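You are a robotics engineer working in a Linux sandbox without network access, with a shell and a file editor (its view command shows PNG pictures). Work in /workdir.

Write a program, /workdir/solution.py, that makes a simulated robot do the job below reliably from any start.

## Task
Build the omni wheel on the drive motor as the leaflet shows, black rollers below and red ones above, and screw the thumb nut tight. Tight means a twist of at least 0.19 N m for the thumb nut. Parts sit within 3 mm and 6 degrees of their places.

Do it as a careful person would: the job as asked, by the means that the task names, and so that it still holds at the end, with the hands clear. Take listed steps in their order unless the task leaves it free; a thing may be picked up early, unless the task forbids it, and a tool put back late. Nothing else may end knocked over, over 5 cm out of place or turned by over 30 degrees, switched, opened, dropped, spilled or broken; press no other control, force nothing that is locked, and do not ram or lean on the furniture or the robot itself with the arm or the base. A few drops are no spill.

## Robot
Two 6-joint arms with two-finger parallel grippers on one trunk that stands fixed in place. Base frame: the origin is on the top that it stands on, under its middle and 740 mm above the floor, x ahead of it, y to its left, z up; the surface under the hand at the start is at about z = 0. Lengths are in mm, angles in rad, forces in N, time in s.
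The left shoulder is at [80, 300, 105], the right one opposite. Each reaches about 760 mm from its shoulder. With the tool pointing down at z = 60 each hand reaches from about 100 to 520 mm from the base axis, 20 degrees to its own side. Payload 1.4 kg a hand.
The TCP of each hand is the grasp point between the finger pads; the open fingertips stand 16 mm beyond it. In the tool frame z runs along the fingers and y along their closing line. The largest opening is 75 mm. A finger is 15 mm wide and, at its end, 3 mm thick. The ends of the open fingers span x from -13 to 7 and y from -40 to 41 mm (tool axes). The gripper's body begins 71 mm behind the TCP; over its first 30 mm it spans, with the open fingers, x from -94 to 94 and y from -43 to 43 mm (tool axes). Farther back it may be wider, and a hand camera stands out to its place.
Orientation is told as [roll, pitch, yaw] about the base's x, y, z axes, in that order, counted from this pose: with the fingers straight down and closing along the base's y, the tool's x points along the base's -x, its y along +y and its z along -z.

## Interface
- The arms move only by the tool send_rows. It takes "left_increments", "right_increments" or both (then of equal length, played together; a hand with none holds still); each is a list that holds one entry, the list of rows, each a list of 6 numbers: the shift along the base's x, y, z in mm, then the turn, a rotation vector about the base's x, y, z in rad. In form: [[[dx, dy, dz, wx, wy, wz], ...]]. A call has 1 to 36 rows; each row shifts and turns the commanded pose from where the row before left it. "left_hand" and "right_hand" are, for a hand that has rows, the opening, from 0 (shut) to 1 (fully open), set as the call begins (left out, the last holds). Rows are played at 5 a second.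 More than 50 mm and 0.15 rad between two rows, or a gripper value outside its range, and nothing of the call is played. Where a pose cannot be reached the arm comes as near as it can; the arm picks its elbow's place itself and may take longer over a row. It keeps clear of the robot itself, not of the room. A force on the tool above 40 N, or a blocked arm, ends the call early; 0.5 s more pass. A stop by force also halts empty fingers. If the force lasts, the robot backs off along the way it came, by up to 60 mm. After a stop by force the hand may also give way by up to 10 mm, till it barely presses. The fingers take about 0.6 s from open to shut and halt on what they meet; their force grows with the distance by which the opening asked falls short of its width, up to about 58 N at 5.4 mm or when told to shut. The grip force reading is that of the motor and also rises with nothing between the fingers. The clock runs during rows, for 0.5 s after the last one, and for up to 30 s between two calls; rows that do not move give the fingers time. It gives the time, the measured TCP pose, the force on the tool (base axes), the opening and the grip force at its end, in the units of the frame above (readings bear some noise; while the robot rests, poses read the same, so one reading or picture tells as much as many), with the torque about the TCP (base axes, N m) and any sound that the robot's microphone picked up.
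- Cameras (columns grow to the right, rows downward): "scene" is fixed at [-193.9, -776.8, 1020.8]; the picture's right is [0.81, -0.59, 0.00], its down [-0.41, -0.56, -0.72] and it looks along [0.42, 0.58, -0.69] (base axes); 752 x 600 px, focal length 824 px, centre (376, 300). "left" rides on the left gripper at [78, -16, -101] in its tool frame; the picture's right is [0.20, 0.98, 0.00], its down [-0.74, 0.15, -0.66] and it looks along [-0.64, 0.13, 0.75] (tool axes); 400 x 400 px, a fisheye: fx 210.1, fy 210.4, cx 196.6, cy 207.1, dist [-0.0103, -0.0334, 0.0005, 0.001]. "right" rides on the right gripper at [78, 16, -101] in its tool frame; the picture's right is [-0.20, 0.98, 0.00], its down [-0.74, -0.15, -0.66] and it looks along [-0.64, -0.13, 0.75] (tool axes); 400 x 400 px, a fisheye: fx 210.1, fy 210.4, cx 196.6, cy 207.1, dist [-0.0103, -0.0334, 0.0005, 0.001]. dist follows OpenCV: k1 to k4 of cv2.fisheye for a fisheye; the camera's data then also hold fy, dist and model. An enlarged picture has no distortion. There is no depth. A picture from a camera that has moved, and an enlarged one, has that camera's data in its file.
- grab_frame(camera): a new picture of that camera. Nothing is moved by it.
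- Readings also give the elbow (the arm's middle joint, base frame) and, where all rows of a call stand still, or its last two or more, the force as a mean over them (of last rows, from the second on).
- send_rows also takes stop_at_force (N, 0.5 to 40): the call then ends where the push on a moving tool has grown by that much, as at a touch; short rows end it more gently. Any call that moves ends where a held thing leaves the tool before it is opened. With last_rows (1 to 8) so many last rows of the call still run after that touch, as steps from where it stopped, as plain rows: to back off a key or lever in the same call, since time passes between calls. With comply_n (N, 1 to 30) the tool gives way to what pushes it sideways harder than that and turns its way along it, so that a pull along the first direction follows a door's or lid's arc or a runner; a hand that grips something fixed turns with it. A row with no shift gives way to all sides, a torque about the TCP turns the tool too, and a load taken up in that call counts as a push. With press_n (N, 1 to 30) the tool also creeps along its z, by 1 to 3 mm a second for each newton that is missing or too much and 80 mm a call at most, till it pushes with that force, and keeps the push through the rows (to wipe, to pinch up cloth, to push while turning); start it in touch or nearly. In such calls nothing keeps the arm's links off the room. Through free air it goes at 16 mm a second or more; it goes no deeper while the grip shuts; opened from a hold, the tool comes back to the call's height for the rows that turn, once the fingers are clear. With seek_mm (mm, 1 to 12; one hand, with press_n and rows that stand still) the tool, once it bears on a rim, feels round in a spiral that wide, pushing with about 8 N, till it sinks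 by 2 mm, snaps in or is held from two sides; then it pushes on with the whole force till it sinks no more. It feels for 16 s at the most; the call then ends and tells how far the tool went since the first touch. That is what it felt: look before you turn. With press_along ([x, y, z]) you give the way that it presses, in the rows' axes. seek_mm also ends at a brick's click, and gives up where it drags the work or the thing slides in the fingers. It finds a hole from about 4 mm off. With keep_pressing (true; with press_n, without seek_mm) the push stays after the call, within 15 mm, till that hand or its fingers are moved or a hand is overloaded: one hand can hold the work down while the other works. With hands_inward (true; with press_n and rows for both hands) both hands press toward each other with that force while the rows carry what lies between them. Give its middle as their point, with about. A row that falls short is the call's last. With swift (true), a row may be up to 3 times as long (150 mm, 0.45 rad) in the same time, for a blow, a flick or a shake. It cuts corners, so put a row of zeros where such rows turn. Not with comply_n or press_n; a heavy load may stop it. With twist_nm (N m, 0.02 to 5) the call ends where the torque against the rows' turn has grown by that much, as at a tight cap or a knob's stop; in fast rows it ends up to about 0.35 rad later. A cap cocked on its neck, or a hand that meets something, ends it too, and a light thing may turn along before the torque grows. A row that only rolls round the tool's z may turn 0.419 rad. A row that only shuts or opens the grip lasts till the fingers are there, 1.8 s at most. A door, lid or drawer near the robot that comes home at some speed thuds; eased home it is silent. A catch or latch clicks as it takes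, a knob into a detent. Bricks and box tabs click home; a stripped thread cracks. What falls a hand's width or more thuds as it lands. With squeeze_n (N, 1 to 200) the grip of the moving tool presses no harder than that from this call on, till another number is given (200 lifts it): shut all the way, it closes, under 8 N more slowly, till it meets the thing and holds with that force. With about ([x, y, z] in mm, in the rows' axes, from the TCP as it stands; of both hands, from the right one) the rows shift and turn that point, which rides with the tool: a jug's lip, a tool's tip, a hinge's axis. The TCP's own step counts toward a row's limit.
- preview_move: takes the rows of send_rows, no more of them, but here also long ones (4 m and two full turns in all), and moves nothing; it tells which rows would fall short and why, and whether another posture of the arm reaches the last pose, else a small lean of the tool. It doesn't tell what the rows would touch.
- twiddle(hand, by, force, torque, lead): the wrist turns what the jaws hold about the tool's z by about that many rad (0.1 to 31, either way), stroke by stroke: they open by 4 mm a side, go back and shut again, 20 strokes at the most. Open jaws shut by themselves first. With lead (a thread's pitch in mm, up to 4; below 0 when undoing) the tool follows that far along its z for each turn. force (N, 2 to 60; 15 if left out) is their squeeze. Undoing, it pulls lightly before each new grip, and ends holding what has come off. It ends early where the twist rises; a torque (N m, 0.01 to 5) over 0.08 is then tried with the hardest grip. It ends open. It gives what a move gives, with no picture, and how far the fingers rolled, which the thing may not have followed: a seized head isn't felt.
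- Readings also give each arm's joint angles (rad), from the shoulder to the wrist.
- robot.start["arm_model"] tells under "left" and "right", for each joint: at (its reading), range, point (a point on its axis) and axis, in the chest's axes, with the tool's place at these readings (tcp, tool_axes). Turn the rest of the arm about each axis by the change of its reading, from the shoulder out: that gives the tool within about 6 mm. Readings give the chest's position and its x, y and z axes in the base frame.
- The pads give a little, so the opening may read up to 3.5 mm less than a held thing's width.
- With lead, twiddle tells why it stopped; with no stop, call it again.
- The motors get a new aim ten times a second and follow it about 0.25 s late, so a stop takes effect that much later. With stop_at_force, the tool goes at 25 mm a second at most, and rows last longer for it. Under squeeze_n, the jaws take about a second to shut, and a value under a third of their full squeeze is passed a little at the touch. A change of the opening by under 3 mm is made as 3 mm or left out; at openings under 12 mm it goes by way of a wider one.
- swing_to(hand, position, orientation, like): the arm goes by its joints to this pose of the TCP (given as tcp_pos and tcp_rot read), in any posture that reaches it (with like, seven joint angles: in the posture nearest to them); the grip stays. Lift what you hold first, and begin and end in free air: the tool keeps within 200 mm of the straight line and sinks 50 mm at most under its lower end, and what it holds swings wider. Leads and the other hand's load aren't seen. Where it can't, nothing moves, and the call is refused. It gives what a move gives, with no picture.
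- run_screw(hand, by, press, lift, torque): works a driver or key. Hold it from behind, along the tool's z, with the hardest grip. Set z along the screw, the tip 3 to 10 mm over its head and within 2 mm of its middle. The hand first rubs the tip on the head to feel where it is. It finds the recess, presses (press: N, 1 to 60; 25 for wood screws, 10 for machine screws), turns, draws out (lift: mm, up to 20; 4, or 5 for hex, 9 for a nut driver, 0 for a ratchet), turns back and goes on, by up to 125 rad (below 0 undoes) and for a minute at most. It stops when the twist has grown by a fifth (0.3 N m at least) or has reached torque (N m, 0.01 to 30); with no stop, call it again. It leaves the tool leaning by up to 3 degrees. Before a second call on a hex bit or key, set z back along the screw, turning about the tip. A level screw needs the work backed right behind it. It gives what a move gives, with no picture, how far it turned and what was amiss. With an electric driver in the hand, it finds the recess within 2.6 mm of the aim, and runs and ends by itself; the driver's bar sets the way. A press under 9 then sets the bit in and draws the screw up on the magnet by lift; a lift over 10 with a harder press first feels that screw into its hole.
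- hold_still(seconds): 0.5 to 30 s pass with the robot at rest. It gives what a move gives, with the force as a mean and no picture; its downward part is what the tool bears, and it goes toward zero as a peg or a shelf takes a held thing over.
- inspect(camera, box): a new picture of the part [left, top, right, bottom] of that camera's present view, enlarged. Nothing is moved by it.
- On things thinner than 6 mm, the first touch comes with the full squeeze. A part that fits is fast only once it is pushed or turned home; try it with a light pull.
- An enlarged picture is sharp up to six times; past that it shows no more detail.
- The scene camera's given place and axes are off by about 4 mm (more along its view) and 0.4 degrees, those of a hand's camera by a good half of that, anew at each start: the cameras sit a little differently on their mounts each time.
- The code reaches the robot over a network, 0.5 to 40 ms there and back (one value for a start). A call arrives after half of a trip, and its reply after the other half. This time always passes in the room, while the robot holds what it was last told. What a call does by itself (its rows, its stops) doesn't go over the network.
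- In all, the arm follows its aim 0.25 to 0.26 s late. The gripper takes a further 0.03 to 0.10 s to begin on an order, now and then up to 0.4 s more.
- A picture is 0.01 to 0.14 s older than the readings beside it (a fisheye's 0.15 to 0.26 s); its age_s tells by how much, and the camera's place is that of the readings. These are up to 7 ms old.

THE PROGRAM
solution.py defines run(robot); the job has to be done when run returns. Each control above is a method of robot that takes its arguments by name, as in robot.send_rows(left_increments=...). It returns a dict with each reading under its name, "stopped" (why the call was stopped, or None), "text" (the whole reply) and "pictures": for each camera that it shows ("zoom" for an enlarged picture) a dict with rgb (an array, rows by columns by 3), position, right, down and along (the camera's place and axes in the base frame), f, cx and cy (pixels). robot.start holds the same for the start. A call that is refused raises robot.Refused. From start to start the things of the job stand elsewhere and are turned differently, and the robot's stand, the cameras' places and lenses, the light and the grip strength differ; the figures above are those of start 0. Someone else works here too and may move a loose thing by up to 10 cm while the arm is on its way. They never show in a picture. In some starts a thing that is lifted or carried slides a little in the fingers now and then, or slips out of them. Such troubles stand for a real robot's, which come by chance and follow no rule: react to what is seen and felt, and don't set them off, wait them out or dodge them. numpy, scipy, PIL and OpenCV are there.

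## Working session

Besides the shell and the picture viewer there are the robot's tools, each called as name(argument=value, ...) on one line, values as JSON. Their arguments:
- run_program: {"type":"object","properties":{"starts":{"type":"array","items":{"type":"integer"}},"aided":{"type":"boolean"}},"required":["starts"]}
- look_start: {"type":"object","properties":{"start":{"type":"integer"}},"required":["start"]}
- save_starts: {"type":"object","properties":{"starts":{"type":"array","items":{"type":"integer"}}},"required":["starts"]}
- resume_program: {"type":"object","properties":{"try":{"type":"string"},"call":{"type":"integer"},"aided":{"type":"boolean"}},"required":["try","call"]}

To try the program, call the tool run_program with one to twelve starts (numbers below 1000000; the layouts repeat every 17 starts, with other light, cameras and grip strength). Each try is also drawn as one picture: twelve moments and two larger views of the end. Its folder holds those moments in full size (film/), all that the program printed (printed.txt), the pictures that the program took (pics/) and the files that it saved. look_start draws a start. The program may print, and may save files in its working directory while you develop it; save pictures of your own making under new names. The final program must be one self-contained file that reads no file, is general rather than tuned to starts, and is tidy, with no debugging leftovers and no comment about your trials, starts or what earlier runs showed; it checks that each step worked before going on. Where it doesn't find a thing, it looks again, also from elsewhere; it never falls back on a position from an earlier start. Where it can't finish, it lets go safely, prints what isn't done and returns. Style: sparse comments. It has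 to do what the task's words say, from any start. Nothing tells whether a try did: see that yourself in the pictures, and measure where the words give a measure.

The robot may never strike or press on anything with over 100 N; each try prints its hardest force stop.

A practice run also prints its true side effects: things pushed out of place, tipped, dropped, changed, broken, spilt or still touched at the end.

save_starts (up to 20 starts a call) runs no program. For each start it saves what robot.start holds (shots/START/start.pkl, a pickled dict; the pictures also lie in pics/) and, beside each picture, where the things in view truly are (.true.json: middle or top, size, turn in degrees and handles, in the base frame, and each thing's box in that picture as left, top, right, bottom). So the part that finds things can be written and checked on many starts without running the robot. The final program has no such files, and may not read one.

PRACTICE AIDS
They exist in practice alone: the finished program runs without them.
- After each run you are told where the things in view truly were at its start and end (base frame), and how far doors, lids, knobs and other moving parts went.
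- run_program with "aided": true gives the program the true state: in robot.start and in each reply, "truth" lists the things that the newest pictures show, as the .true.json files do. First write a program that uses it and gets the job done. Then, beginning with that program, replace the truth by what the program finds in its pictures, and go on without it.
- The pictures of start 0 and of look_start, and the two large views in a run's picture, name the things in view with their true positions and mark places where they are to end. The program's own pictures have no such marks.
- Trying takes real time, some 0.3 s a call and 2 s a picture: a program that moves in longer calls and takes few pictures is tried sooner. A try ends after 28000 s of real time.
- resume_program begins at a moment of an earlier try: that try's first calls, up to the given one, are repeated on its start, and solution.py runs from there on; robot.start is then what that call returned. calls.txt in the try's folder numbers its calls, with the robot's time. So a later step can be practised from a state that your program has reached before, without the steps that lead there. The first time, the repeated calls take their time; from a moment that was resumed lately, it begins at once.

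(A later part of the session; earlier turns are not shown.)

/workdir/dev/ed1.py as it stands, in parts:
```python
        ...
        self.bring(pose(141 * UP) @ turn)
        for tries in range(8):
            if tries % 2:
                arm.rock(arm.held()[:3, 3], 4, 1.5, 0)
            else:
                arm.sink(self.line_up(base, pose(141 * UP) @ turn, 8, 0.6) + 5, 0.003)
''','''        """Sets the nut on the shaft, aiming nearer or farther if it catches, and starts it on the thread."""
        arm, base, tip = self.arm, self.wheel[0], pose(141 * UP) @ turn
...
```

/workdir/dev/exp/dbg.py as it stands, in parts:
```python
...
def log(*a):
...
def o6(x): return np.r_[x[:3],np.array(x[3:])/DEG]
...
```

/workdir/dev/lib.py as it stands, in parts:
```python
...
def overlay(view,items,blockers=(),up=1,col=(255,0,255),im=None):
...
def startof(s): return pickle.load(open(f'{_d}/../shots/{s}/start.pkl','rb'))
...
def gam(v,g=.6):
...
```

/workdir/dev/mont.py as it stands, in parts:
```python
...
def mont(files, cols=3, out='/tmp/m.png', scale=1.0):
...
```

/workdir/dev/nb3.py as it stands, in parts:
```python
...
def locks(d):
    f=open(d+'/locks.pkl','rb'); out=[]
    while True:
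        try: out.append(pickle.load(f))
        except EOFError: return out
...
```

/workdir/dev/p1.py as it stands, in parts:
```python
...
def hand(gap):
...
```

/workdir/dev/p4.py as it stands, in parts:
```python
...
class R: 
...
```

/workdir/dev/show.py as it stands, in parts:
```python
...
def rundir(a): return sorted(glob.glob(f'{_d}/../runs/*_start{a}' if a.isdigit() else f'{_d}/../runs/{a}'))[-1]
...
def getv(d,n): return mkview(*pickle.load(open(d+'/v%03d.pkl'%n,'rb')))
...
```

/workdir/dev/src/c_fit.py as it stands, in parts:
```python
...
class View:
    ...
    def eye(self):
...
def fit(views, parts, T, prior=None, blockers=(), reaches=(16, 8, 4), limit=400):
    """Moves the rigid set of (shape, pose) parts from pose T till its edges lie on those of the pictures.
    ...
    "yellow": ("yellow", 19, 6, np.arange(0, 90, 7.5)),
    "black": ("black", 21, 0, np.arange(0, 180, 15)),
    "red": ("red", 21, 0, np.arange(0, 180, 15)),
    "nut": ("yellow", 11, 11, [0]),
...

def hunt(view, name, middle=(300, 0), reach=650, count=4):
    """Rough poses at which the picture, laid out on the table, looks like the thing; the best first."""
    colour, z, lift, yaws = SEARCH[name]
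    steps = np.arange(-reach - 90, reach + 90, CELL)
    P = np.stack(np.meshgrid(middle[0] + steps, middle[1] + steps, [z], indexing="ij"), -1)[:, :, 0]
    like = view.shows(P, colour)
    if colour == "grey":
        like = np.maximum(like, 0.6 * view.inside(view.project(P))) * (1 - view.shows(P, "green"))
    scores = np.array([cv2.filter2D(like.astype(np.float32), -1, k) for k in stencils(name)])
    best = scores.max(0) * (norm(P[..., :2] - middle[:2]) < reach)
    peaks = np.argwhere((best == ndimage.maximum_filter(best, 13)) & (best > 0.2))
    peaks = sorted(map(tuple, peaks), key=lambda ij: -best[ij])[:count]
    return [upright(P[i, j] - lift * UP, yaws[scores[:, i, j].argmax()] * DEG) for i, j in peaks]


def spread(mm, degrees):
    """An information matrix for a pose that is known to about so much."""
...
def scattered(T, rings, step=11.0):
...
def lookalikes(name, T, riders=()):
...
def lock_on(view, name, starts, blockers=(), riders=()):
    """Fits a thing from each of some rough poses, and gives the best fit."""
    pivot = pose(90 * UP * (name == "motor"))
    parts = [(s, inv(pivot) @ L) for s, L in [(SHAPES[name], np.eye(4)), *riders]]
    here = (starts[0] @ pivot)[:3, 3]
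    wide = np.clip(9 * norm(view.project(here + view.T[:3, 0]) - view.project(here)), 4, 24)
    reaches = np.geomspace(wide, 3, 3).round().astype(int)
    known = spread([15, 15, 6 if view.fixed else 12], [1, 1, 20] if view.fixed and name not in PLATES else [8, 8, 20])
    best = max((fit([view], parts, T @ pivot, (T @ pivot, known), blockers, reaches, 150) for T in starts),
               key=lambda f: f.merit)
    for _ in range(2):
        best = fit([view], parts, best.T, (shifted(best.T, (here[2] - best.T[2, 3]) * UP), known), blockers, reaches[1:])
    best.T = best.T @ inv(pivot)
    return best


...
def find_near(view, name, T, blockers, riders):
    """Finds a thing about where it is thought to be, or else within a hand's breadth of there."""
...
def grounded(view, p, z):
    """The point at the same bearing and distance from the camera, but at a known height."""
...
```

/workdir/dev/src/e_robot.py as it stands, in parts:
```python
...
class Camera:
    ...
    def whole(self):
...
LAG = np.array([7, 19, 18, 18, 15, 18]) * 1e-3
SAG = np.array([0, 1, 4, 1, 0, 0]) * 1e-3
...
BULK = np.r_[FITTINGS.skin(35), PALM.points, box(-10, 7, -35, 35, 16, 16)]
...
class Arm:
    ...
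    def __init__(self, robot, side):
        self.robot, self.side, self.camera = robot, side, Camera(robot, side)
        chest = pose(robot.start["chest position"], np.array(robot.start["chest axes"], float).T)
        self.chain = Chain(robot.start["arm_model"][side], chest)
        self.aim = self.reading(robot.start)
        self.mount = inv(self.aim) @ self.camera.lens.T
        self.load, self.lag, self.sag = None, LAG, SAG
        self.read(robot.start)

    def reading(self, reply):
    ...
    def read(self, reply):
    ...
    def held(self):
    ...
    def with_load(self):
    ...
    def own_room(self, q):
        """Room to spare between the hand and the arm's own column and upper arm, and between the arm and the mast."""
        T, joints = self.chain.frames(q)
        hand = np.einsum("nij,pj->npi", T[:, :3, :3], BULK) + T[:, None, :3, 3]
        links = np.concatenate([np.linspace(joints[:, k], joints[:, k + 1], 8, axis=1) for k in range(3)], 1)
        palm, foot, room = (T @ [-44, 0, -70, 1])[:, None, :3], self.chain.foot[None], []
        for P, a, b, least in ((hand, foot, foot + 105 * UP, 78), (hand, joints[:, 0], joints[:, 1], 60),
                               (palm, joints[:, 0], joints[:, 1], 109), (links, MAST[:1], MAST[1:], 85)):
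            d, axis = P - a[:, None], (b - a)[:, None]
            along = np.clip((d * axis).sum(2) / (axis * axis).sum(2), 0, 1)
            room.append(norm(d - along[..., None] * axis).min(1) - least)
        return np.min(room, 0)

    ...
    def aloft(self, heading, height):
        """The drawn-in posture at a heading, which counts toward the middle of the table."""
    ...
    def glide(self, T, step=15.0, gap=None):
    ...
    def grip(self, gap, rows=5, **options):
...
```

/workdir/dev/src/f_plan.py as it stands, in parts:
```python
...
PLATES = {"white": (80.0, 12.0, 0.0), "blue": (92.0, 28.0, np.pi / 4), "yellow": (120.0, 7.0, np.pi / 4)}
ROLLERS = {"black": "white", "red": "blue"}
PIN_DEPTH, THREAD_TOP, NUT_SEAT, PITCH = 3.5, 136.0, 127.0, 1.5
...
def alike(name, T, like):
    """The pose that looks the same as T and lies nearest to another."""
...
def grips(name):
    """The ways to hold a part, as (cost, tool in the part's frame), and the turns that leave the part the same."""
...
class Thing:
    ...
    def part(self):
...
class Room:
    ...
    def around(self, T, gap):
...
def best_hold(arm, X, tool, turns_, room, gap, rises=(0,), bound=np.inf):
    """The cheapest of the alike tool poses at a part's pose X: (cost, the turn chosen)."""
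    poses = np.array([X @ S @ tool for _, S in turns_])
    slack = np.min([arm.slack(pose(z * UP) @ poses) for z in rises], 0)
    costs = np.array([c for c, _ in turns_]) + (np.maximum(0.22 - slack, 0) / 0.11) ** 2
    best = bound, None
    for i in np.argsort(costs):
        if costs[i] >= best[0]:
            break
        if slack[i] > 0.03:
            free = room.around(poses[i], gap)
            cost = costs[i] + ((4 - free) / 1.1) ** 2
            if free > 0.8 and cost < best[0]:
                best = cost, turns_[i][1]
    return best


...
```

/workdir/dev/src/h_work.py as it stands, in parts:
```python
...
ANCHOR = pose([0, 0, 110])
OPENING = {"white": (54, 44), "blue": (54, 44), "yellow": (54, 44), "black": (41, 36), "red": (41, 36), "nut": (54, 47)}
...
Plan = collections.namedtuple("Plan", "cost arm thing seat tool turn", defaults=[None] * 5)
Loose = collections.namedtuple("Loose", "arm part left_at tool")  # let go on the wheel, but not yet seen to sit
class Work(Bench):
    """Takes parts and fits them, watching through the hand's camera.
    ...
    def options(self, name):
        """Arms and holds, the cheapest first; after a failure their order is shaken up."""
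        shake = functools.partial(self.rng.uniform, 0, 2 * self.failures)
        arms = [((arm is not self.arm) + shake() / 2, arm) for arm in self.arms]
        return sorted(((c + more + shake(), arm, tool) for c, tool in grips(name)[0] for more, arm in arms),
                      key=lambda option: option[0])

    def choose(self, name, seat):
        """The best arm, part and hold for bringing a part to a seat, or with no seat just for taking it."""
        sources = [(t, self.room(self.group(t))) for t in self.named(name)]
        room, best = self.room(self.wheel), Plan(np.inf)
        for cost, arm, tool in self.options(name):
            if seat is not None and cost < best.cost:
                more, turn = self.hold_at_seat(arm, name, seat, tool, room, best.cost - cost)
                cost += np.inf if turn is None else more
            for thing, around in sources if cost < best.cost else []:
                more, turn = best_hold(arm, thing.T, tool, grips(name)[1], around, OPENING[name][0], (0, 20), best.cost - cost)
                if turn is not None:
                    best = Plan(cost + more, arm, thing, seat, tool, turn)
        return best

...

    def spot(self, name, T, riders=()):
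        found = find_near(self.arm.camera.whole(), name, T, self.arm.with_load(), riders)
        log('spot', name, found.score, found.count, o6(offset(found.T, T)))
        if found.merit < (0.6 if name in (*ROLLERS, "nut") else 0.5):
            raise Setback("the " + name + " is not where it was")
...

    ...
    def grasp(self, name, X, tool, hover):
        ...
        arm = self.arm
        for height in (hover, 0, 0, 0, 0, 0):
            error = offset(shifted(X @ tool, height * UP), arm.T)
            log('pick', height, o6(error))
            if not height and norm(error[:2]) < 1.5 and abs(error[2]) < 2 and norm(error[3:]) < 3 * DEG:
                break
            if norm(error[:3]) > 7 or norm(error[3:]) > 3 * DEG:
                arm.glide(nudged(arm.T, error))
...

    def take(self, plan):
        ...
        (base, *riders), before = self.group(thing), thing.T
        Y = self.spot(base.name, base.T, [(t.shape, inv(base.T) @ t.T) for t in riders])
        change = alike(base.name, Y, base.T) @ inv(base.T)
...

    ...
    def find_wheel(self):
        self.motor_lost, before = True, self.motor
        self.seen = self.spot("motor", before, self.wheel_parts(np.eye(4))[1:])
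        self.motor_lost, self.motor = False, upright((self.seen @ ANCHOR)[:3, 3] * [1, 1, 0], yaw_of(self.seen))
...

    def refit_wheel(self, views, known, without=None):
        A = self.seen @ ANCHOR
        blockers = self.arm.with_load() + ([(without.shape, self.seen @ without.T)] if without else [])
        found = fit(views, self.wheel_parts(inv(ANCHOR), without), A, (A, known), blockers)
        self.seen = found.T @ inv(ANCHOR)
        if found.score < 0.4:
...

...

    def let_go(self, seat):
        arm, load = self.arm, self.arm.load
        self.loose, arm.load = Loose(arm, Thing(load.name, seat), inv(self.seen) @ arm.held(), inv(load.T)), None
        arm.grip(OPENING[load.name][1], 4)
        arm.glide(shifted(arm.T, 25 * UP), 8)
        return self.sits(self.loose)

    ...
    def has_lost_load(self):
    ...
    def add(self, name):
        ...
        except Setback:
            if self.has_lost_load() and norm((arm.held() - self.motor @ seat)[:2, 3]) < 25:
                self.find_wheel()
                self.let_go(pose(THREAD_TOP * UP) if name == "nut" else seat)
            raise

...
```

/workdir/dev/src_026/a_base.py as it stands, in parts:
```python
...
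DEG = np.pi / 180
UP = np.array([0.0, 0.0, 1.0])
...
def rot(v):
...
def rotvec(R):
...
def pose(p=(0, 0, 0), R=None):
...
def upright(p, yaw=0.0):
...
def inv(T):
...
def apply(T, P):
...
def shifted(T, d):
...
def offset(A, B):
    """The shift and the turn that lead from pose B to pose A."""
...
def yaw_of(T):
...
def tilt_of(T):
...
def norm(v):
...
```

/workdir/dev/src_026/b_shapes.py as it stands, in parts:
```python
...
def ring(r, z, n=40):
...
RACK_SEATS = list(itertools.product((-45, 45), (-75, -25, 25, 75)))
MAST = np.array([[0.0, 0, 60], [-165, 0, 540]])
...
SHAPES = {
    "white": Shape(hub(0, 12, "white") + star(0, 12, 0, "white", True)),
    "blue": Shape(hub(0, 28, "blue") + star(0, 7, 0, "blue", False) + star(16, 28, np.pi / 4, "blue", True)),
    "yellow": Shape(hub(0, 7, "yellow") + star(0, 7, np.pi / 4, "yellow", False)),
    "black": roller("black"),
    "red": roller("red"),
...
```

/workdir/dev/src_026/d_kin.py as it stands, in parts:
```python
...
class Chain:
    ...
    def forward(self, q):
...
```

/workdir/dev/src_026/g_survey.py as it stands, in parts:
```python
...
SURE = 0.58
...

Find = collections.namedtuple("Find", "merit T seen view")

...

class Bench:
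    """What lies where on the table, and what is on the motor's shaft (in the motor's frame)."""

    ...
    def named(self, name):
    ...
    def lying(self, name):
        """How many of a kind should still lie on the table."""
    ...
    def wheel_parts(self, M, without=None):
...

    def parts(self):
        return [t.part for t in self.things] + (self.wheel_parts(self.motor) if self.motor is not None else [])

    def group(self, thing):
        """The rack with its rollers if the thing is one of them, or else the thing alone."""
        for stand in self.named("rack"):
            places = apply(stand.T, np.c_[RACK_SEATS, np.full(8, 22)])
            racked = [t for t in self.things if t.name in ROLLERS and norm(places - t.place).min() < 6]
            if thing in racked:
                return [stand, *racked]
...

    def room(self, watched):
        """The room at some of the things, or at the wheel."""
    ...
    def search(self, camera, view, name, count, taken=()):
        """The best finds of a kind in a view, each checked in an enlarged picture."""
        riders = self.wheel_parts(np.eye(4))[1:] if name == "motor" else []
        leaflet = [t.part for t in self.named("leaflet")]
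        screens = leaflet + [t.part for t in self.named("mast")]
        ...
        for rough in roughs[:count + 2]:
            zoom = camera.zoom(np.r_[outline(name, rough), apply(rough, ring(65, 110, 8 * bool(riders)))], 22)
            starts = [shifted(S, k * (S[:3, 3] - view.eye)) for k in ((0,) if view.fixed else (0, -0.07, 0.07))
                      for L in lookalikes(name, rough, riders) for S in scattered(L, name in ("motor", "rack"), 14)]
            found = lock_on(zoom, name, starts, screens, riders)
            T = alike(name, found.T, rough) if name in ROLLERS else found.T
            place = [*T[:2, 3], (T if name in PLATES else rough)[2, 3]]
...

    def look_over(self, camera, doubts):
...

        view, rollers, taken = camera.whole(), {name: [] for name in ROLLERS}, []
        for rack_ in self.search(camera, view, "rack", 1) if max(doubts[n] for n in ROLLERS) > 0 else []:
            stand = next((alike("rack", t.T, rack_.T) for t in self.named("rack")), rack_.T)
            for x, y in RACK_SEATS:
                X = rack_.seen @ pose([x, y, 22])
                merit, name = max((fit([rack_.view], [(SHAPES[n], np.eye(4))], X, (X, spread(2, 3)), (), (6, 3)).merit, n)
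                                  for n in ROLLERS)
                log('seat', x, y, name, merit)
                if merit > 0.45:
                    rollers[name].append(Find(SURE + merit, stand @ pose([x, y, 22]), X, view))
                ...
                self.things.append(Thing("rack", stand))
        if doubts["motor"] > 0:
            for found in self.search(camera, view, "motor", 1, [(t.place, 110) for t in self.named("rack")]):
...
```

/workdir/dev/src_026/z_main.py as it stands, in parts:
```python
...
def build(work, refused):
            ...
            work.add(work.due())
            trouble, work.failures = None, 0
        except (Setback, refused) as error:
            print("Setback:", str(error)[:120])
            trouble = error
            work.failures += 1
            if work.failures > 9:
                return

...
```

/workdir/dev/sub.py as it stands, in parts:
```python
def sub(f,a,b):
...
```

```bash
cd /workdir; d=runs/027_start163; grep -v '^  fit\|^search\|^seat\|^doubts\|^SURVEY' $d/log.txt | awk '/ADD black call 240/{f=1} f' | head -38 | cut -c1-330 | sed 's/, /,/g'; grep -n 'pick 0' $d/log.txt | sed -n '20,24p' >/dev/null; awk '/ADD black call 240/{f=1} f' $d/log.txt | grep '^  fit' | head -12 | cut -c1-60
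```

```text
ADD black call 240 t 283.50 cpu 88.73
PLAN black 4.20 left pitch 20.00 [-5.3  0.   8.7] [-0.3 46.  88.5]
  mv left 32 0.00 41 [1310.2,908.8,759.3,945.6,1402.5,-1217.7] [-38.3,1211.9,-756.2,-450.4,-19.4,-33.4] [1.1,23.3,-36.1,16.2,-2.9,-1.8] [0.0,4.0,3.0,0.1,-0.8,-0.0] [7.6,30.8,20.8,21.0,18.9,18.4]
spot black 0.88 104 [  0.2 -22.4   0.3  -0.6   1.    0.1]
pick 20 [  2.4 -15.4 -28.8  -0.7   0.7   0.9]
  mv left 15.00 0.00 None [1312.4,1010.3,696.2,897.3,1395.8,-1197.2] [0.5,41.2,-18.1,-29.9,-1.8,11.2] [0.4,0.2,-16.3,0.8,0.7,3.5] [0.0,4.0,3.0,0.1,-0.8,-0.0] [7.6,30.8,20.8,21.0,18.9,18.4]
pick 0 [ -2.    2.9 -26.3   0.8   0.2  -0.3]
  mv left 15.00 0.00 None [1314.7,996.5,804.1,802.9,1395.6,-1196.9] [0.9,-3.9,56.3,-44.8,-0.5,-1.6] [-0.7,-11.3,-8.9,8.5,2.0,2.7] [0.0,4.1,-3.5,0.4,-0.6,0.5] [7.6,30.8,17.5,21.2,19.1,17.3]
pick 0 [-0.3 -0.8 -9.7  0.6  0.2 -0.2]
  mv left 15.00 0.00 None [1314.3,1006.6,788.2,808.9,1395.9,-1196.8] [0.4,21.4,-7.0,-2.5,-1.7,-2.5] [0.2,-7.0,-11.5,0.0,1.2,-1.7] [0.0,-0.4,-7.1,3.8,-0.5,0.8] [7.7,28.5,19.3,22.9,19.1,17.9]
pick 0 [-1.4  3.1 -8.   1.   0.4  0. ]
  mv left 15.00 0.00 None [1314.9,1003.3,793.0,807.1,1395.7,-1196.4] [0.4,3.7,16.3,-1.8,-1.5,2.1] [0.2,-4.8,-4.7,-13.2,1.6,0.1] [0.0,-3.3,-11.7,3.8,-0.2,0.6] [7.7,29.9,17.0,22.9,19.3,17.3]
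pick 0 [-1.5  4.2 -5.8  1.3  0.4 -0.1]
  mv left 15.00 0.00 None [1315.5,1001.6,795.1,806.8,1396.1,-1196.3] [0.3,3.2,6.8,12.9,-1.2,-0.0] [-0.1,-7.1,1.5,-18.9,1.0,-1.1] [0.0,-5.2,-13.6,-1.0,0.1,0.6] [7.7,30.9,17.9,20.7,19.5,17.3]
pick 0 [-1.6  4.1 -5.9  1.3  0.4 -0. ]
  mv left 15.00 0.00 None [1315.9,1001.4,795.8,806.3,1396.0,-1196.5] [0.5,6.9,-0.8,18.4,-1.1,1.0] [-0.3,-7.1,1.5,-19.0,1.2,-0.8] [0.0,-8.0,-13.0,-8.5,0.2,0.6] [7.7,32.3,17.6,24.5,19.6,17.3]
SETBACK the hand does not get to the black
  mv left 10 0.00 None [1315.0,993.8,627.0,921.2,1401.5,-1199.2] [0.1,-10.4,-60.8,51.2,0.4,-0.1] [0.4,3.2,29.7,10.1,1.1,-0.8] [0.0,-10.9,-12.8,-16.1,0.3,0.5] [7.7,33.7,17.7,28.2,19.7,17.4]
  mv left 32 0.00 None [-436.7,-457.4,1413.1,1485.9,1570.6,-0.3] [-1789.3,-129.2,-131.8,123.2,149.2,1167.3] [-4.8,8.0,3.1,15.9,-0.4,-11.8] [0.0,-9.6,-4.8,-12.1,0.4,0.5] [7.7,34.3,21.7,26.2,19.7,17.4]
ADD black call 265 t 283.50 cpu 95.63
PLAN black 7.33 left pitch 20.00 [-5.3  0.   8.7] [-0.3 46.  88.5]
  mv left 32 0.00 41 [1309.1,925.0,729.6,958.7,1403.8,-1215.5] [-38.9,1228.1,-786.0,-436.8,-19.7,-34.0] [5.9,19.4,7.4,-1.2,3.0,1.0] [0.0,-6.4,-3.5,-5.7,0.3,-1.3] [6.2,35.9,22.3,23.1,19.8,20.9]
spot black 0.86 108 [  0.8 -20.4   1.    0.3   1.2   0.5]
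pick 20 [  5.7 -18.  -17.7  -2.1   0.6   0.7]
  mv left 15.00 0.00 None [1309.5,1020.9,677.2,905.4,1394.2,-1198.7] [-2.7,39.9,-33.1,-24.4,-6.2,8.0] [2.2,-5.3,17.2,-11.8,-3.3,5.2] [0.0,1.3,-0.6,-6.2,1.0,-1.1] [8.0,32.1,23.8,22.8,20.5,21.2]
pick 0 [  0.5   0.  -18.5   0.1  -0.4  -0.1]
  mv left 15.00 0.00 None [1312.6,1007.0,784.8,812.2,1396.4,-1197.7] [0.8,-8.6,90.4,-81.4,5.5,-4.2] [1.8,-18.7,9.1,15.6,-1.0,2.6] [0.0,-0.8,6.3,-10.9,0.2,-0.3] [8.7,33.1,27.2,20.4,19.7,19.7]
pick 0 [ 1.3 -4.5 -5.2 -0.4 -0.2 -0.1]
  mv left 30.00 0.00 None [1314.4,1001.3,793.9,806.5,1395.8,-1195.3] [0.0,12.9,0.0,-21.3,0.4,-0.3] [0.9,-11.5,1.0,16.9,0.8,1.4] [0.0,-8.3,9.9,-4.7,-0.0,0.1] [8.6,29.4,25.4,23.6,19.9,20.5]
pick 0 [ 0.5 -3.2 -5.4 -0.2 -0.2 -0.1]
  mv left 30.00 0.00 None [1315.3,1001.7,794.9,808.3,1394.8,-1192.8] [0.0,12.0,0.0,-15.0,-1.8,1.1] [-0.6,-6.2,-9.3,17.4,0.5,-1.8] [0.0,-12.9,9.9,2.0,0.0,0.1] [8.6,31.7,25.4,26.9,19.9,20.5]
pick 0 [ 0.5 -2.2 -5.6 -0.1 -0.2 -0.1]
  mv left 30.00 0.00 None [1314.8,1007.1,785.7,815.3,1395.1,-1194.4] [0.0,11.6,0.0,-10.5,-0.3,0.2] [-0.2,3.6,-26.7,13.3,0.3,-0.4] [0.0,-15.4,9.9,9.0,0.1,-0.0] [8.6,32.9,25.4,30.4,20.0,20.6]
pick 0 [-0.6  1.5 -5.8  0.3 -0.  -0.1]
  mv left 30.00 0.00 None [1314.6,1019.2,759.0,835.7,1394.0,-1194.0] [0.0,8.5,0.0,7.1,-1.4,0.9] [-0.2,-9.0,0.7,-8.0,-0.3,0.0] [0.0,-13.9,9.9,14.4,0.1,-0.1] [8.6,32.2,25.4,33.1,20.0,20.6]
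SETBACK the hand does not get to the black
  mv left 10 0.00 None [1316.2,982.0,640.7,916.6,1398.0,-1195.1] [0.2,-53.4,30.3,-16.9,0.8,-0.2] [-0.9,18.6,9.6,-32.4,0.1,-0.7] [0.0,-17.5,9.9,11.2,0.1,-0.0] [8.6,34.0,25.4,34.7,20.0,20.6]
  mv left 32 0.00 None [-436.7,-457.4,1413.1,1485.9,1570.6,-0.3] [-1790.1,-82.8,-186.2,180.6,150.0,1163.0] [6.6,2.6,-14.1,6.5,6.0,4.7] [0.0,-10.1,13.8,3.2,0.1,-0.1] [8.6,37.7,23.5,30.7,20.0,20.6]
  fit [136] black s 0.88 n 105 d [-0.3 -0.6 -0.5 -0.3  0.3 -
  fit [136] black s 0.88 n 104 d [ 0.1  0.1  0.   0.1  0.  -
  fit [137] black s 0.85 n 190 d [ 1.8  4.2  3.9 -0.2 -0.4  
  fit [138] black s 0.82 n 183 d [-1.5  0.1 -0.6 -0.2 -0.1 -
  fit [139] black s 0.84 n 193 d [ 0.6 -1.3 -0.8 -0.  -0.   
  fit [140] black s 0.83 n 192 d [-0.5  0.3  0.4  0.   0.  -
  fit [141] black s 0.82 n 192 d [-0.3  0.2  0.3  0.1  0.1 -
  fit [142] black s 0.82 n 192 d [-0.3 -0.  -0.1  0.1  0.1 -
  fit [143] black s 0.83 n 192 d [-0.1  0.  -0.1  0.1  0.   
  fit [145] rack s 0.79 n 553 d [ 0.2 -0.2 -0.4 -0.1  0.  -0
  fit [145] rack s 0.79 n 553 d [-0.  0.  0. -0.  0. -0.]
  fit [145] black s 0.22 n 157 d [-1.9 -0.1 -0.7  0.1 -0.5  
```

```bash
cd /workdir/dev; cp -r src src_027; cat > e1.py <<'E'
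from sub import sub
# rollers: height on the table, hunting on the rack
sub('c','''    "black": ("black", 21, 0, np.arange(0, 180, 15)),
    "red": ("red", 21, 0, np.arange(0, 180, 15)),''','''    "black": ("black", 14, 0, np.arange(0, 180, 15)),
    "red": ("red", 14, 0, np.arange(0, 180, 15)),''')
sub('c','def hunt(view, name, middle=(300, 0), reach=650, count=4):','def hunt(view, name, middle=(300, 0), reach=650, count=4, floor=0.0):')
sub('c','middle[1] + steps, [z], indexing','middle[1] + steps, [floor + z], indexing')
sub('c','''    known = spread([15, 15, 6 if view.fixed else 12], [1, 1, 20] if view.fixed and name not in PLATES else [8, 8, 20])
''','''    tilt = 1 if view.fixed and name in ("motor", "rack", "nut") else 8
    known = spread([15, 15, 6 if view.fixed else 12], [tilt, tilt, 20])
''')
# own room: the other arm's column
sub('e','''        """Room to spare between the hand and the arm's own column and upper arm, and between the arm and the mast."""''',
'''        """Room to spare from the hand to both columns and the upper arm, and from the arm to the mast."""''')
sub('e','''        for P, a, b, least in ((hand, foot, foot + 105 * UP, 78), (hand, joints[:, 0], joints[:, 1], 60),
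                               (palm, joints[:, 0], joints[:, 1], 109), (links, MAST[:1], MAST[1:], 85)):''',
'''        body, other = hand[:, BULK[:, 2] < 0], foot * [1, -1, 1]
        for P, a, b, least in ((hand, foot, foot + 105 * UP, 78), (body, other, other + 105 * UP, 88),
                               (hand, joints[:, 0], joints[:, 1], 60), (palm, joints[:, 0], joints[:, 1], 109),
                               (links, MAST[:1], MAST[1:], 85)):''')
sub('e','''        self.load, self.lag, self.sag = None, LAG, SAG
''','''        self.load, self.lag, self.sag = None, LAG, SAG
        self.failed_at = []
''')
sub('f','''    best = bound, None
    for i in np.argsort(costs):''','''    for T in arm.failed_at:
        unlike = norm((poses - T)[:, :3, :3].reshape(-1, 9)) / 0.6
        costs += 3 * np.exp(-unlike ** 2) * (norm(poses[:, :3, 3] - T[:3, 3]) < 80)
    best = bound, None
    for i in np.argsort(costs):''')
sub('z','''            trouble, work.failures = None, 0
''','''            trouble, work.failures = None, 0
            for arm in work.arms:
                arm.failed_at.clear()
''')
sub('z','''            work.failures += 1
''','''            work.failures += 1
            work.arm.failed_at += [] if isinstance(error, Moved) else [work.arm.T]
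''')
# survey
sub('g','''    def parts(self):
        return [t.part for t in self.things] + (self.wheel_parts(self.motor) if self.motor is not None else [])
''','''    def outfits(self):
        """What may be on the shaft: the fitted parts, with a loose one at its seat, where it was left, or gone."""
        fitted, loose = [t.part for t in self.wheel[1:]], self.loose
        return [fitted + [(loose.part.shape, T)] for T in ((loose.part.T, loose.left_at) if loose else ())] + [fitted]

    def parts(self):
        return [t.part for t in self.things] + (self.wheel_parts(self.motor) if self.motor is not None else [])
''')
sub('g','''            places = apply(stand.T, np.c_[RACK_SEATS, np.full(8, 22)])
            racked = [t for t in self.things if t.name in ROLLERS and norm(places - t.place).min() < 6]
''','''            racked = [t for t in self.things if t.name in ROLLERS and on_rack(stand.T, t.place, 25)]
''')
sub('g','''class Bench:
''','''def on_rack(stand, p, margin):
    return (np.abs(apply(inv(stand), p)[:2]) < SHAPES["rack"].points[:, :2].max(0) + margin).all()


def racked_rollers(view, stand, wanted):
    """The rollers on a rack by kind: those in its seats, and as many as are wanted of those that lie askew."""
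    finds, parts = {name: [] for name in ROLLERS}, []
    for x, y in RACK_SEATS:
        X = stand @ pose([x, y, 22])
        merit, name = max((fit([view], [(SHAPES[n], np.eye(4))], X, (X, spread(2, 3)), (), (6, 3)).merit, n)
                          for n in ROLLERS)
        log('seat', x, y, name, merit)
        if merit > 0.55:
            finds[name].append(Find(SURE + merit, X))
            parts.append((SHAPES[name], X))
    for name in ROLLERS:
        for rough in hunt(view, name, stand[:3, 3], 150, 8, 8) if len(finds[name]) < wanted[name] else []:
            if all(norm(rough[:2, 3] - T[:2, 3]) > 15 for _, T in parts):
                starts = [L @ pose(R=rot([0, a, 0])) for L in lookalikes(name, rough) for a in (0, 0.35, -0.35)]
                found = lock_on(view, name, starts, parts)
                T = alike(name, found.T, rough)
                log('askew', name, found.score, found.count, apply(inv(stand), T[:3, 3]), yaw_of(inv(stand) @ T) / DEG, tilt_of(T) / DEG)
                if found.merit > 0.55 and on_rack(stand, T[:3, 3], 25) and all(norm((T - P)[:3, 3]) > 20 for _, P in parts):
                    finds[name].append(Find(found.merit, T))
                    parts.append((SHAPES[name], T))
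    return finds


class Bench:
''')
sub('g','''Find = collections.namedtuple("Find", "merit T seen view")''','''Find = collections.namedtuple("Find", "merit T seen view", defaults=[None] * 2)''')
sub('g','''        riders = self.wheel_parts(np.eye(4))[1:] if name == "motor" else []
''','''        outfits = self.outfits() if name == "motor" else [[]]
''')
sub('g','''ring(65, 110, 8 * bool(riders)))], 22)''','''ring(65, 110, 8 * bool(outfits[0])))], 22)''')
sub('g','''lookalikes(name, rough, riders) for S in scattered(L, name in ("motor", "rack"), 14)]
            found = lock_on(zoom, name, starts, screens, riders)
''','''lookalikes(name, rough, outfits[0]) for S in scattered(L, name in ("motor", "rack"), 14)]
            found = max((lock_on(zoom, name, starts, screens, riders) for riders in outfits), key=lambda f: f.merit)
''')
a=open('src/g_survey.py').read(); i=a.index('        view, rollers, taken = camera.whole()'); j=a.index('        if doubts["motor"] > 0:')
sub('g',a[i:j],'''        view, rollers, taken = camera.whole(), {name: [] for name in ROLLERS}, []
        for found in self.search(camera, view, "rack", 1) if view.fixed or max(doubts[n] for n in ROLLERS) > 0 else []:
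            stand = next((alike("rack", t.T, found.T) for t in self.named("rack")), found.T)
            found.view.T = stand @ inv(found.seen) @ found.view.T
            rollers = racked_rollers(found.view, stand, {n: self.lying(n) * (doubts[n] > 0) for n in ROLLERS})
            taken = [(apply(found.seen @ inv(stand), f.T[:3, 3]), 30) for finds in rollers.values() for f in finds]
            if (taken or found.merit > SURE) and not self.named("rack"):
                self.things.append(Thing("rack", stand))
''')
# work
sub('h','''    def spot(self, name, T, riders=()):
        found = find_near(self.arm.camera.whole(), name, T, self.arm.with_load(), riders)
''','''    def spot(self, name, T, outfits):
        view, blockers = self.arm.camera.whole(), self.arm.with_load()
        found = max((find_near(view, name, T, blockers, riders) for riders in outfits), key=lambda f: f.merit)
''')
sub('h','[(t.shape, inv(base.T) @ t.T) for t in riders])','[[(t.shape, inv(base.T) @ t.T) for t in riders]])')
sub('h','self.spot("motor", before, self.wheel_parts(np.eye(4))[1:])','self.spot("motor", before, self.outfits())')
sub('h','''        A = self.seen @ ANCHOR
        blockers = self.arm.with_load() + ([(without.shape, self.seen @ without.T)] if without else [])
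        found = fit(views, self.wheel_parts(inv(ANCHOR), without), A, (A, known), blockers)
''','''        A, parts = self.seen @ ANCHOR, self.wheel_parts(inv(ANCHOR), without)
        blockers = self.arm.with_load() + ([(without.shape, self.seen @ without.T)] if without else [])
        found = fit(views, parts, A, (A, known), blockers)
        for _ in range(2 * (found.score < 0.6)):
            starts = [shifted(found.T, d) for d in 5 * np.r_[np.eye(3), -np.eye(3)]]
            found = max([found] + [fit(views, parts, S, (S, known), blockers) for S in starts], key=lambda f: f.score)
''')
sub('h','''        for height in (hover, 0, 0, 0, 0, 0):
            error = offset(shifted(X @ tool, height * UP), arm.T)
            log('pick', height, o6(error))
            if not height and norm(error[:2]) < 1.5 and abs(error[2]) < 2 and norm(error[3:]) < 3 * DEG:
                break
''','''        for tries in range(8):
            error = offset(shifted(X @ tool, (0 if tries else hover) * UP), arm.T)
            log('pick', tries, o6(error))
            if tries and max(norm(error[:2]) / 1.5, abs(error[2]) / 2, norm(error[3:]) / (3 * DEG)) < max(tries / 4, 1):
                break
''')
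sub('h','''        shake = functools.partial(self.rng.uniform, 0, 2 * self.failures)''','''        shake = functools.partial(self.rng.uniform, 0, self.failures)''')
sub('h','''        room, best = self.room(self.wheel), Plan(np.inf)
''','''        room, best = self.room(self.wheel), Plan(np.inf)
        cramped = 7 if name in ROLLERS and seat is not None else np.inf
''')
sub('h','''                more, turn = best_hold(arm, thing.T, tool, grips(name)[1], around, OPENING[name][0], (0, 20), best.cost - cost)
''','''                more, turn = best_hold(arm, thing.T, tool, grips(name)[1], around, OPENING[name][0], (0, 20),
                                       min(best.cost - cost, cramped))
''')
sub('h','''            if self.has_lost_load() and norm((arm.held() - self.motor @ seat)[:2, 3]) < 25:
                self.find_wheel()
                self.let_go(pose(THREAD_TOP * UP) if name == "nut" else seat)
''','''            if self.has_lost_load() and norm((arm.held() - self.motor @ seat)[:2, 3]) < 25:
                self.leave(pose(THREAD_TOP * UP) if name == "nut" else seat, self.motor)
''')
sub('h','''    def let_go(self, seat):
        arm, load = self.arm, self.arm.load
        self.loose, arm.load = Loose(arm, Thing(load.name, seat), inv(self.seen) @ arm.held(), inv(load.T)), None
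        arm.grip(OPENING[load.name][1], 4)
        arm.glide(shifted(arm.T, 25 * UP), 8)
''','''    def leave(self, seat, M):
        """Notes that the held part is now loose on the wheel, which stands at pose M."""
        arm, load = self.arm, self.arm.load
        self.loose, arm.load = Loose(arm, Thing(load.name, seat), inv(M) @ arm.held(), inv(load.T)), None

    def let_go(self, seat):
        self.leave(seat, self.seen)
        self.arm.grip(OPENING[self.loose.part.name][1], 4)
        self.arm.glide(shifted(self.arm.T, 25 * UP), 8)
''')
E
python3 e1.py; cat sub.py; grep -h '^seat' ../runs/02[46]_start*/log.txt | awk '{printf "%.1f\n",$5}' | sort | uniq -c | tr '\n' ' '
```

```text
def sub(f,a,b):
    f=f if '/' in f else __import__('glob').glob('/workdir/dev/src/'+f+'_*.py')[0]
    s=open(f).read(); assert s.count(a)==1,(f,s.count(a),a); open(f,'w').write(s.replace(a,b))
      2 0.0      17 0.1      26 0.2      14 0.3       2 0.4       5 0.5       2 0.6       9 0.7     222 0.8      45 0.9 
```

```bash
cd /workdir/dev; python3 - <<'E'
from sub import sub
sub('g','''        if merit > 0.55:
            finds[name]''','''        if merit > 0.45:
            finds[name]''')
E
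cat > t5.py <<'E'
# askew rollers in the saved rack zooms
from show import *
import lib
def log(*a):
    if a[0]=='askew': print('     ',*[np.round(x,2) if not isinstance(x,str) else x for x in a])
lib.log=log
ims=[]
for a in sys.argv[1:]:
    d=rundir(a); L=[]; f=open(d+'/locks.pkl','rb')
    while True:
        try: L.append(pickle.load(f))
        except EOFError: break
    seen={}
    for n,name,starts,bl,riders,T,sc in L:
        if name=='rack' and not riders and sc>0.5:
            v=getv(d,n); key=(v.fixed,tuple((v.eye/40).round()))
            seen[key]=(n,T,sc)
    for n,T,sc in list(seen.values())[:4]:
        v=getv(d,n); stand=upright(T[:3,3]*[1,1,0],yaw_of(T)); v.T=stand@inv(T)@v.T
        print(a,n,v.fixed,round(sc,2)); t=time.time()
        F=racked_rollers(v,stand,{'black':4,'red':4})
        print('   ',{k:[(round(f.merit,2),apply(inv(stand),f.T[:3,3]).round().tolist()) for f in x if f.merit<1 ] for k,x in F.items()},[len(x) for x in F.values()],round(time.time()-t,1))
        im=gam(v,.7).rgb.copy(); overlay(v,[(SHAPES[k],f.T) for k,x in F.items() for f in x] or [(SHAPES['rack'],stand)],im=im)
        cv2.putText(im,'%s %d'%(a[-3:],n),(4,16),0,.55,(255,0,0),2); ims.append(cv2.resize(im,(400,400)))
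mont(ims,4)
E
python3 t5.py 027_start140 027_start136 027_start142 027_start103 | sed 's/np.float64//g' | grep -v 'askew.* 0.[0-3][0-9]* '
```

```text
027_start140 691 True 0.88
      askew red 0.77 167 [ 44.51 -71.17  22.57] -177.87 39.96
    {'black': [], 'red': [((0.77), [45.0, -71.0, 23.0])]} [0, 1] 0.9
027_start140 699 False 0.68
      askew red 0.44 144 [  91.33 -118.4    29.11] -104.29 4.82
    {'black': [], 'red': []} [0, 0] 0.9
027_start140 709 False 0.96
      askew black 0.44 146 [ 55.33 -29.39  22.46] -14.76 1.3
      askew red 0.44 102 [ -55.19 -105.64   23.49] 60.24 18.59
    {'black': [], 'red': []} [0, 0] 0.5
027_start140 715 False 0.85
      askew red 0.83 111 [ 47.33 -71.23  23.53] -175.25 40.76
    {'black': [], 'red': [((0.83), [47.0, -71.0, 24.0])]} [0, 1] 0.7
027_start136 551 True 0.88
      askew black 0.8 180 [-29.08   4.91  20.76] -17.55 0.28
      askew black 0.46 100 [-10.42  70.19  21.72] 25.48 24.51
      askew black 0.46 174 [26.86 85.34 20.78] -59.43 3.83
    {'black': [((0.8), [-29.0, 5.0, 21.0])], 'red': []} [1, 3] 1.4
027_start136 563 False 0.52
      askew black 0.45 146 [ 97.95 -36.23  25.38] -62.57 11.41
      askew black 0.4 129 [12.35  1.22 20.22] -92.07 15.27
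      askew black 0.56 124 [-22.6   29.93  19.39] -105.62 3.35
      askew black 0.52 112 [ 80.54 -31.56  21.68] -140.23 2.92
      askew red 0.44 105 [-96.7  -44.58  18.33] -51.32 20.72
      askew red 0.44 123 [ 16.44 -62.21  23.95] -52.66 22.44
      askew red 0.53 126 [  5.47 -50.4   21.01] -86.32 4.91
      askew red 0.69 88 [-43.48  48.33  29.1 ] -100.72 5.15
      askew red 0.91 41 [-70.4   60.55  17.07] -140.41 23.34
      askew red 0.61 136 [62.62 52.5  23.73] -99.13 9.92
    {'black': [((0.56), [-23.0, 30.0, 19.0])], 'red': [((0.69), [-43.0, 48.0, 29.0]), ((0.61), [63.0, 52.0, 24.0])]} [1, 2] 1.2
027_start136 584 False 0.79
      askew black 0.81 128 [27.62 -3.93 18.2 ] 162.74 0.23
      askew black 0.46 93 [-34.9  -32.79  21.73] 175.03 11.18
    {'black': [((0.81), [28.0, -4.0, 18.0])], 'red': []} [1, 4] 0.8
027_start136 589 False 0.78
      askew black 0.81 140 [-27.82   3.69  17.72] -17.39 0.44
      askew black 0.4 99 [ 30.39 -65.69  24.3 ] -24.87 24.72
    {'black': [((0.81), [-28.0, 4.0, 18.0])], 'red': []} [1, 4] 0.8
027_start142 6 True 0.59
      askew black 0.47 173 [-90.6  -12.91  22.16] -5.64 37.38
      askew red 0.47 161 [-112.33  -79.54   21.94] -2.29 5.02
      askew red 0.41 169 [-112.54   20.62   21.96] 0.74 0.62
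    {'black': [], 'red': []} [0, 0] 1.1
027_start142 549 False 0.68
      askew black 0.59 88 [ 78.65 -87.52  24.66] 25.12 19.76
      askew black 0.53 85 [-47.77 -55.86  18.33] -12.46 7.97
      askew black 0.56 67 [  71.63 -114.09   20.3 ] 22.4 18.41
      askew black 0.42 83 [  23.47 -147.37   21.15] 28.61 20.07
      askew black 0.57 98 [-12.94 -50.21  29.97] -12.41 5.97
    {'black': [((0.59), [79.0, -88.0, 25.0]), ((0.57), [-13.0, -50.0, 30.0])], 'red': []} [2, 4] 0.8
027_start142 311 False 0.58
      askew black 0.57 150 [-103.76   21.56   17.62] 161.41 14.87
      askew black 0.4 150 [-57.43 -34.79  20.94] -61.93 31.21
      askew black 0.67 78 [-102.03   31.32   21.35] -126.23 10.6
      askew black 0.4 138 [-33.77 -39.94  27.36] -139.45 4.44
      askew black 0.42 182 [ 11.83 -58.85   8.01] -3.76 9.95
    {'black': [((0.57), [-104.0, 22.0, 18.0])], 'red': []} [1, 0] 0.8
027_start142 567 False 0.83
      askew black 0.81 84 [-31.14 -54.44  17.68] 18.16 0.99
      askew black 0.49 87 [ 33.08 -63.55  25.64] -6.23 10.02
      askew black 0.41 106 [146.57  -9.32  15.18] 46.98 28.02
      askew black 0.48 101 [34.56 31.67 22.47] -3.56 6.98
    {'black': [((0.81), [-31.0, -54.0, 18.0])], 'red': []} [1, 4] 0.8
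027_start103 367 True 0.91
      askew red 0.86 138 [-60.33  -1.72  20.64] -26.76 2.32
    {'black': [], 'red': [((0.86), [-60.0, -2.0, 21.0])]} [0, 1] 0.4
```

View /tmp/m.png

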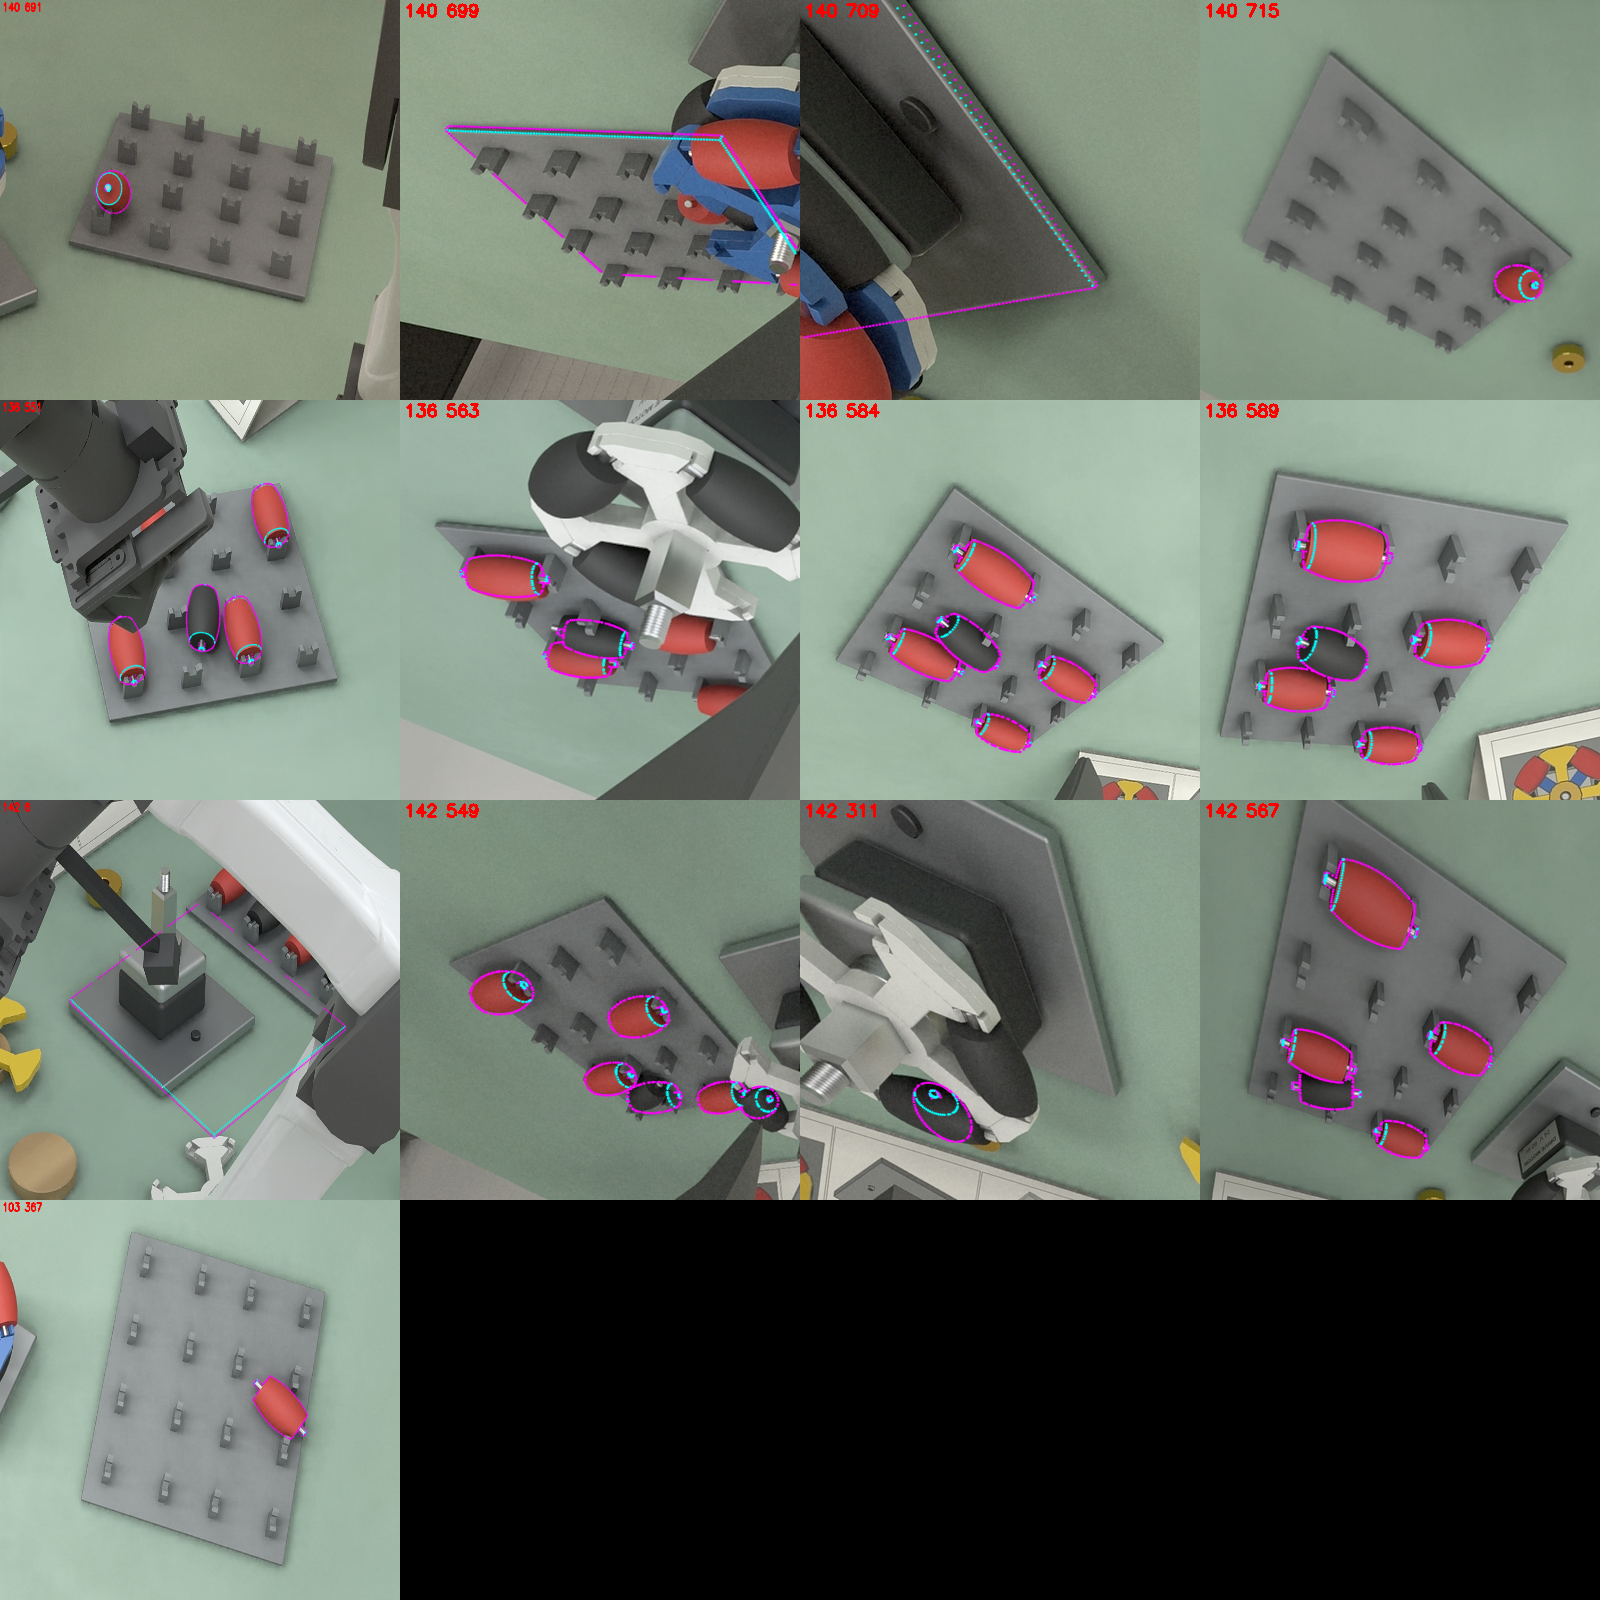

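```bash
cd /workdir/dev; python3 - <<'E'
from sub import sub
sub('g','if found.merit > 0.55 and on_rack','if found.merit > 0.72 and on_rack')
sub('g','if (taken or found.merit > SURE) and','if (taken or found.merit > 0.7) and')
E
cat > t6.py <<'E'
from show import *
exec(open('p4.py').read().split('for s in map')[0])
for a,n,name in (('027_start140',691,'red'),('027_start136',589,'black'),('027_start142',567,'black'),('027_start103',367,'red')):
    d=rundir(a); f=open(d+'/locks.pkl','rb')
    while True:
        try: x=pickle.load(f)
        except EOFError: break
        if x[0]==n and x[1]=='rack': T=x[5]
    M,th=pickle.load(open(sorted(glob.glob(d+'/survey*.pkl'),key=lambda x:int(x.split('survey')[-1][:-4]))[-1],'rb'))
    v=getv(d,n); stand=upright(grounded(v,T[:3,3],0),yaw_of(T)); v.T=stand@inv(T)@v.T
    F=racked_rollers(v,stand,{'black':4,'red':4})
    r=R(); r.start=startof(int(a.split('start')[1])%17); w=Work(r); w.motor=M
    w.things=[Thing(k,T) for k,T in th if k not in('rack','black','red')]+[Thing('rack',stand)]+[Thing(k,f.T) for k,x in F.items() for f in x]
    for b in w.arms: b.q=b.aloft(-25,320); b.T=b.chain.forward(b.q)
    for g in (41,36,33):
        OPENING[name]=(g,36); t0=time.time()
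        p=w.choose(name,None); 
        print(a,g,round(p.cost,1),p.arm and (p.arm.side,round(np.arcsin(-p.tool[2,0])/DEG),p.tool[:3,3].round(),rotvec(p.turn[:3,:3]).round(2),w.room(w.group(p.thing)).around(p.thing.T@p.turn@p.tool,g)),round(time.time()-t0))
E
python3 t6.py
```

```text
027_start140 41 1.9 ('right', 25, array([-6.,  0.,  8.]), array([0.17, 0.  , 0.  ]), 4.0) 1
027_start140 36 1.9 ('right', 25, array([-6.,  0.,  8.]), array([0.17, 0.  , 0.  ]), 4.0) 0
027_start140 33 3.3 ('right', 25, array([-6.,  0.,  8.]), array([0.17, 0.  , 0.  ]), np.float64(2.6718316729499714)) 0
027_start136 41 inf None 2
027_start136 36 inf None 2
027_start136 33 inf None 2
027_start142 41 inf None 4
027_start142 36 inf None 4
027_start142 33 inf None 4
027_start103 41 inf None 4
027_start103 36 11.6 ('right', 5, array([-8.,  0., 10.]), array([-0.44,  0.  ,  0.  ]), np.float64(0.8267666458708117)) 4
027_start103 33 12.0 ('right', -5, array([ 4.,  0., 10.]), array([-0.61,  0.  ,  0.  ]), np.float64(1.0574683267304883)) 3
```

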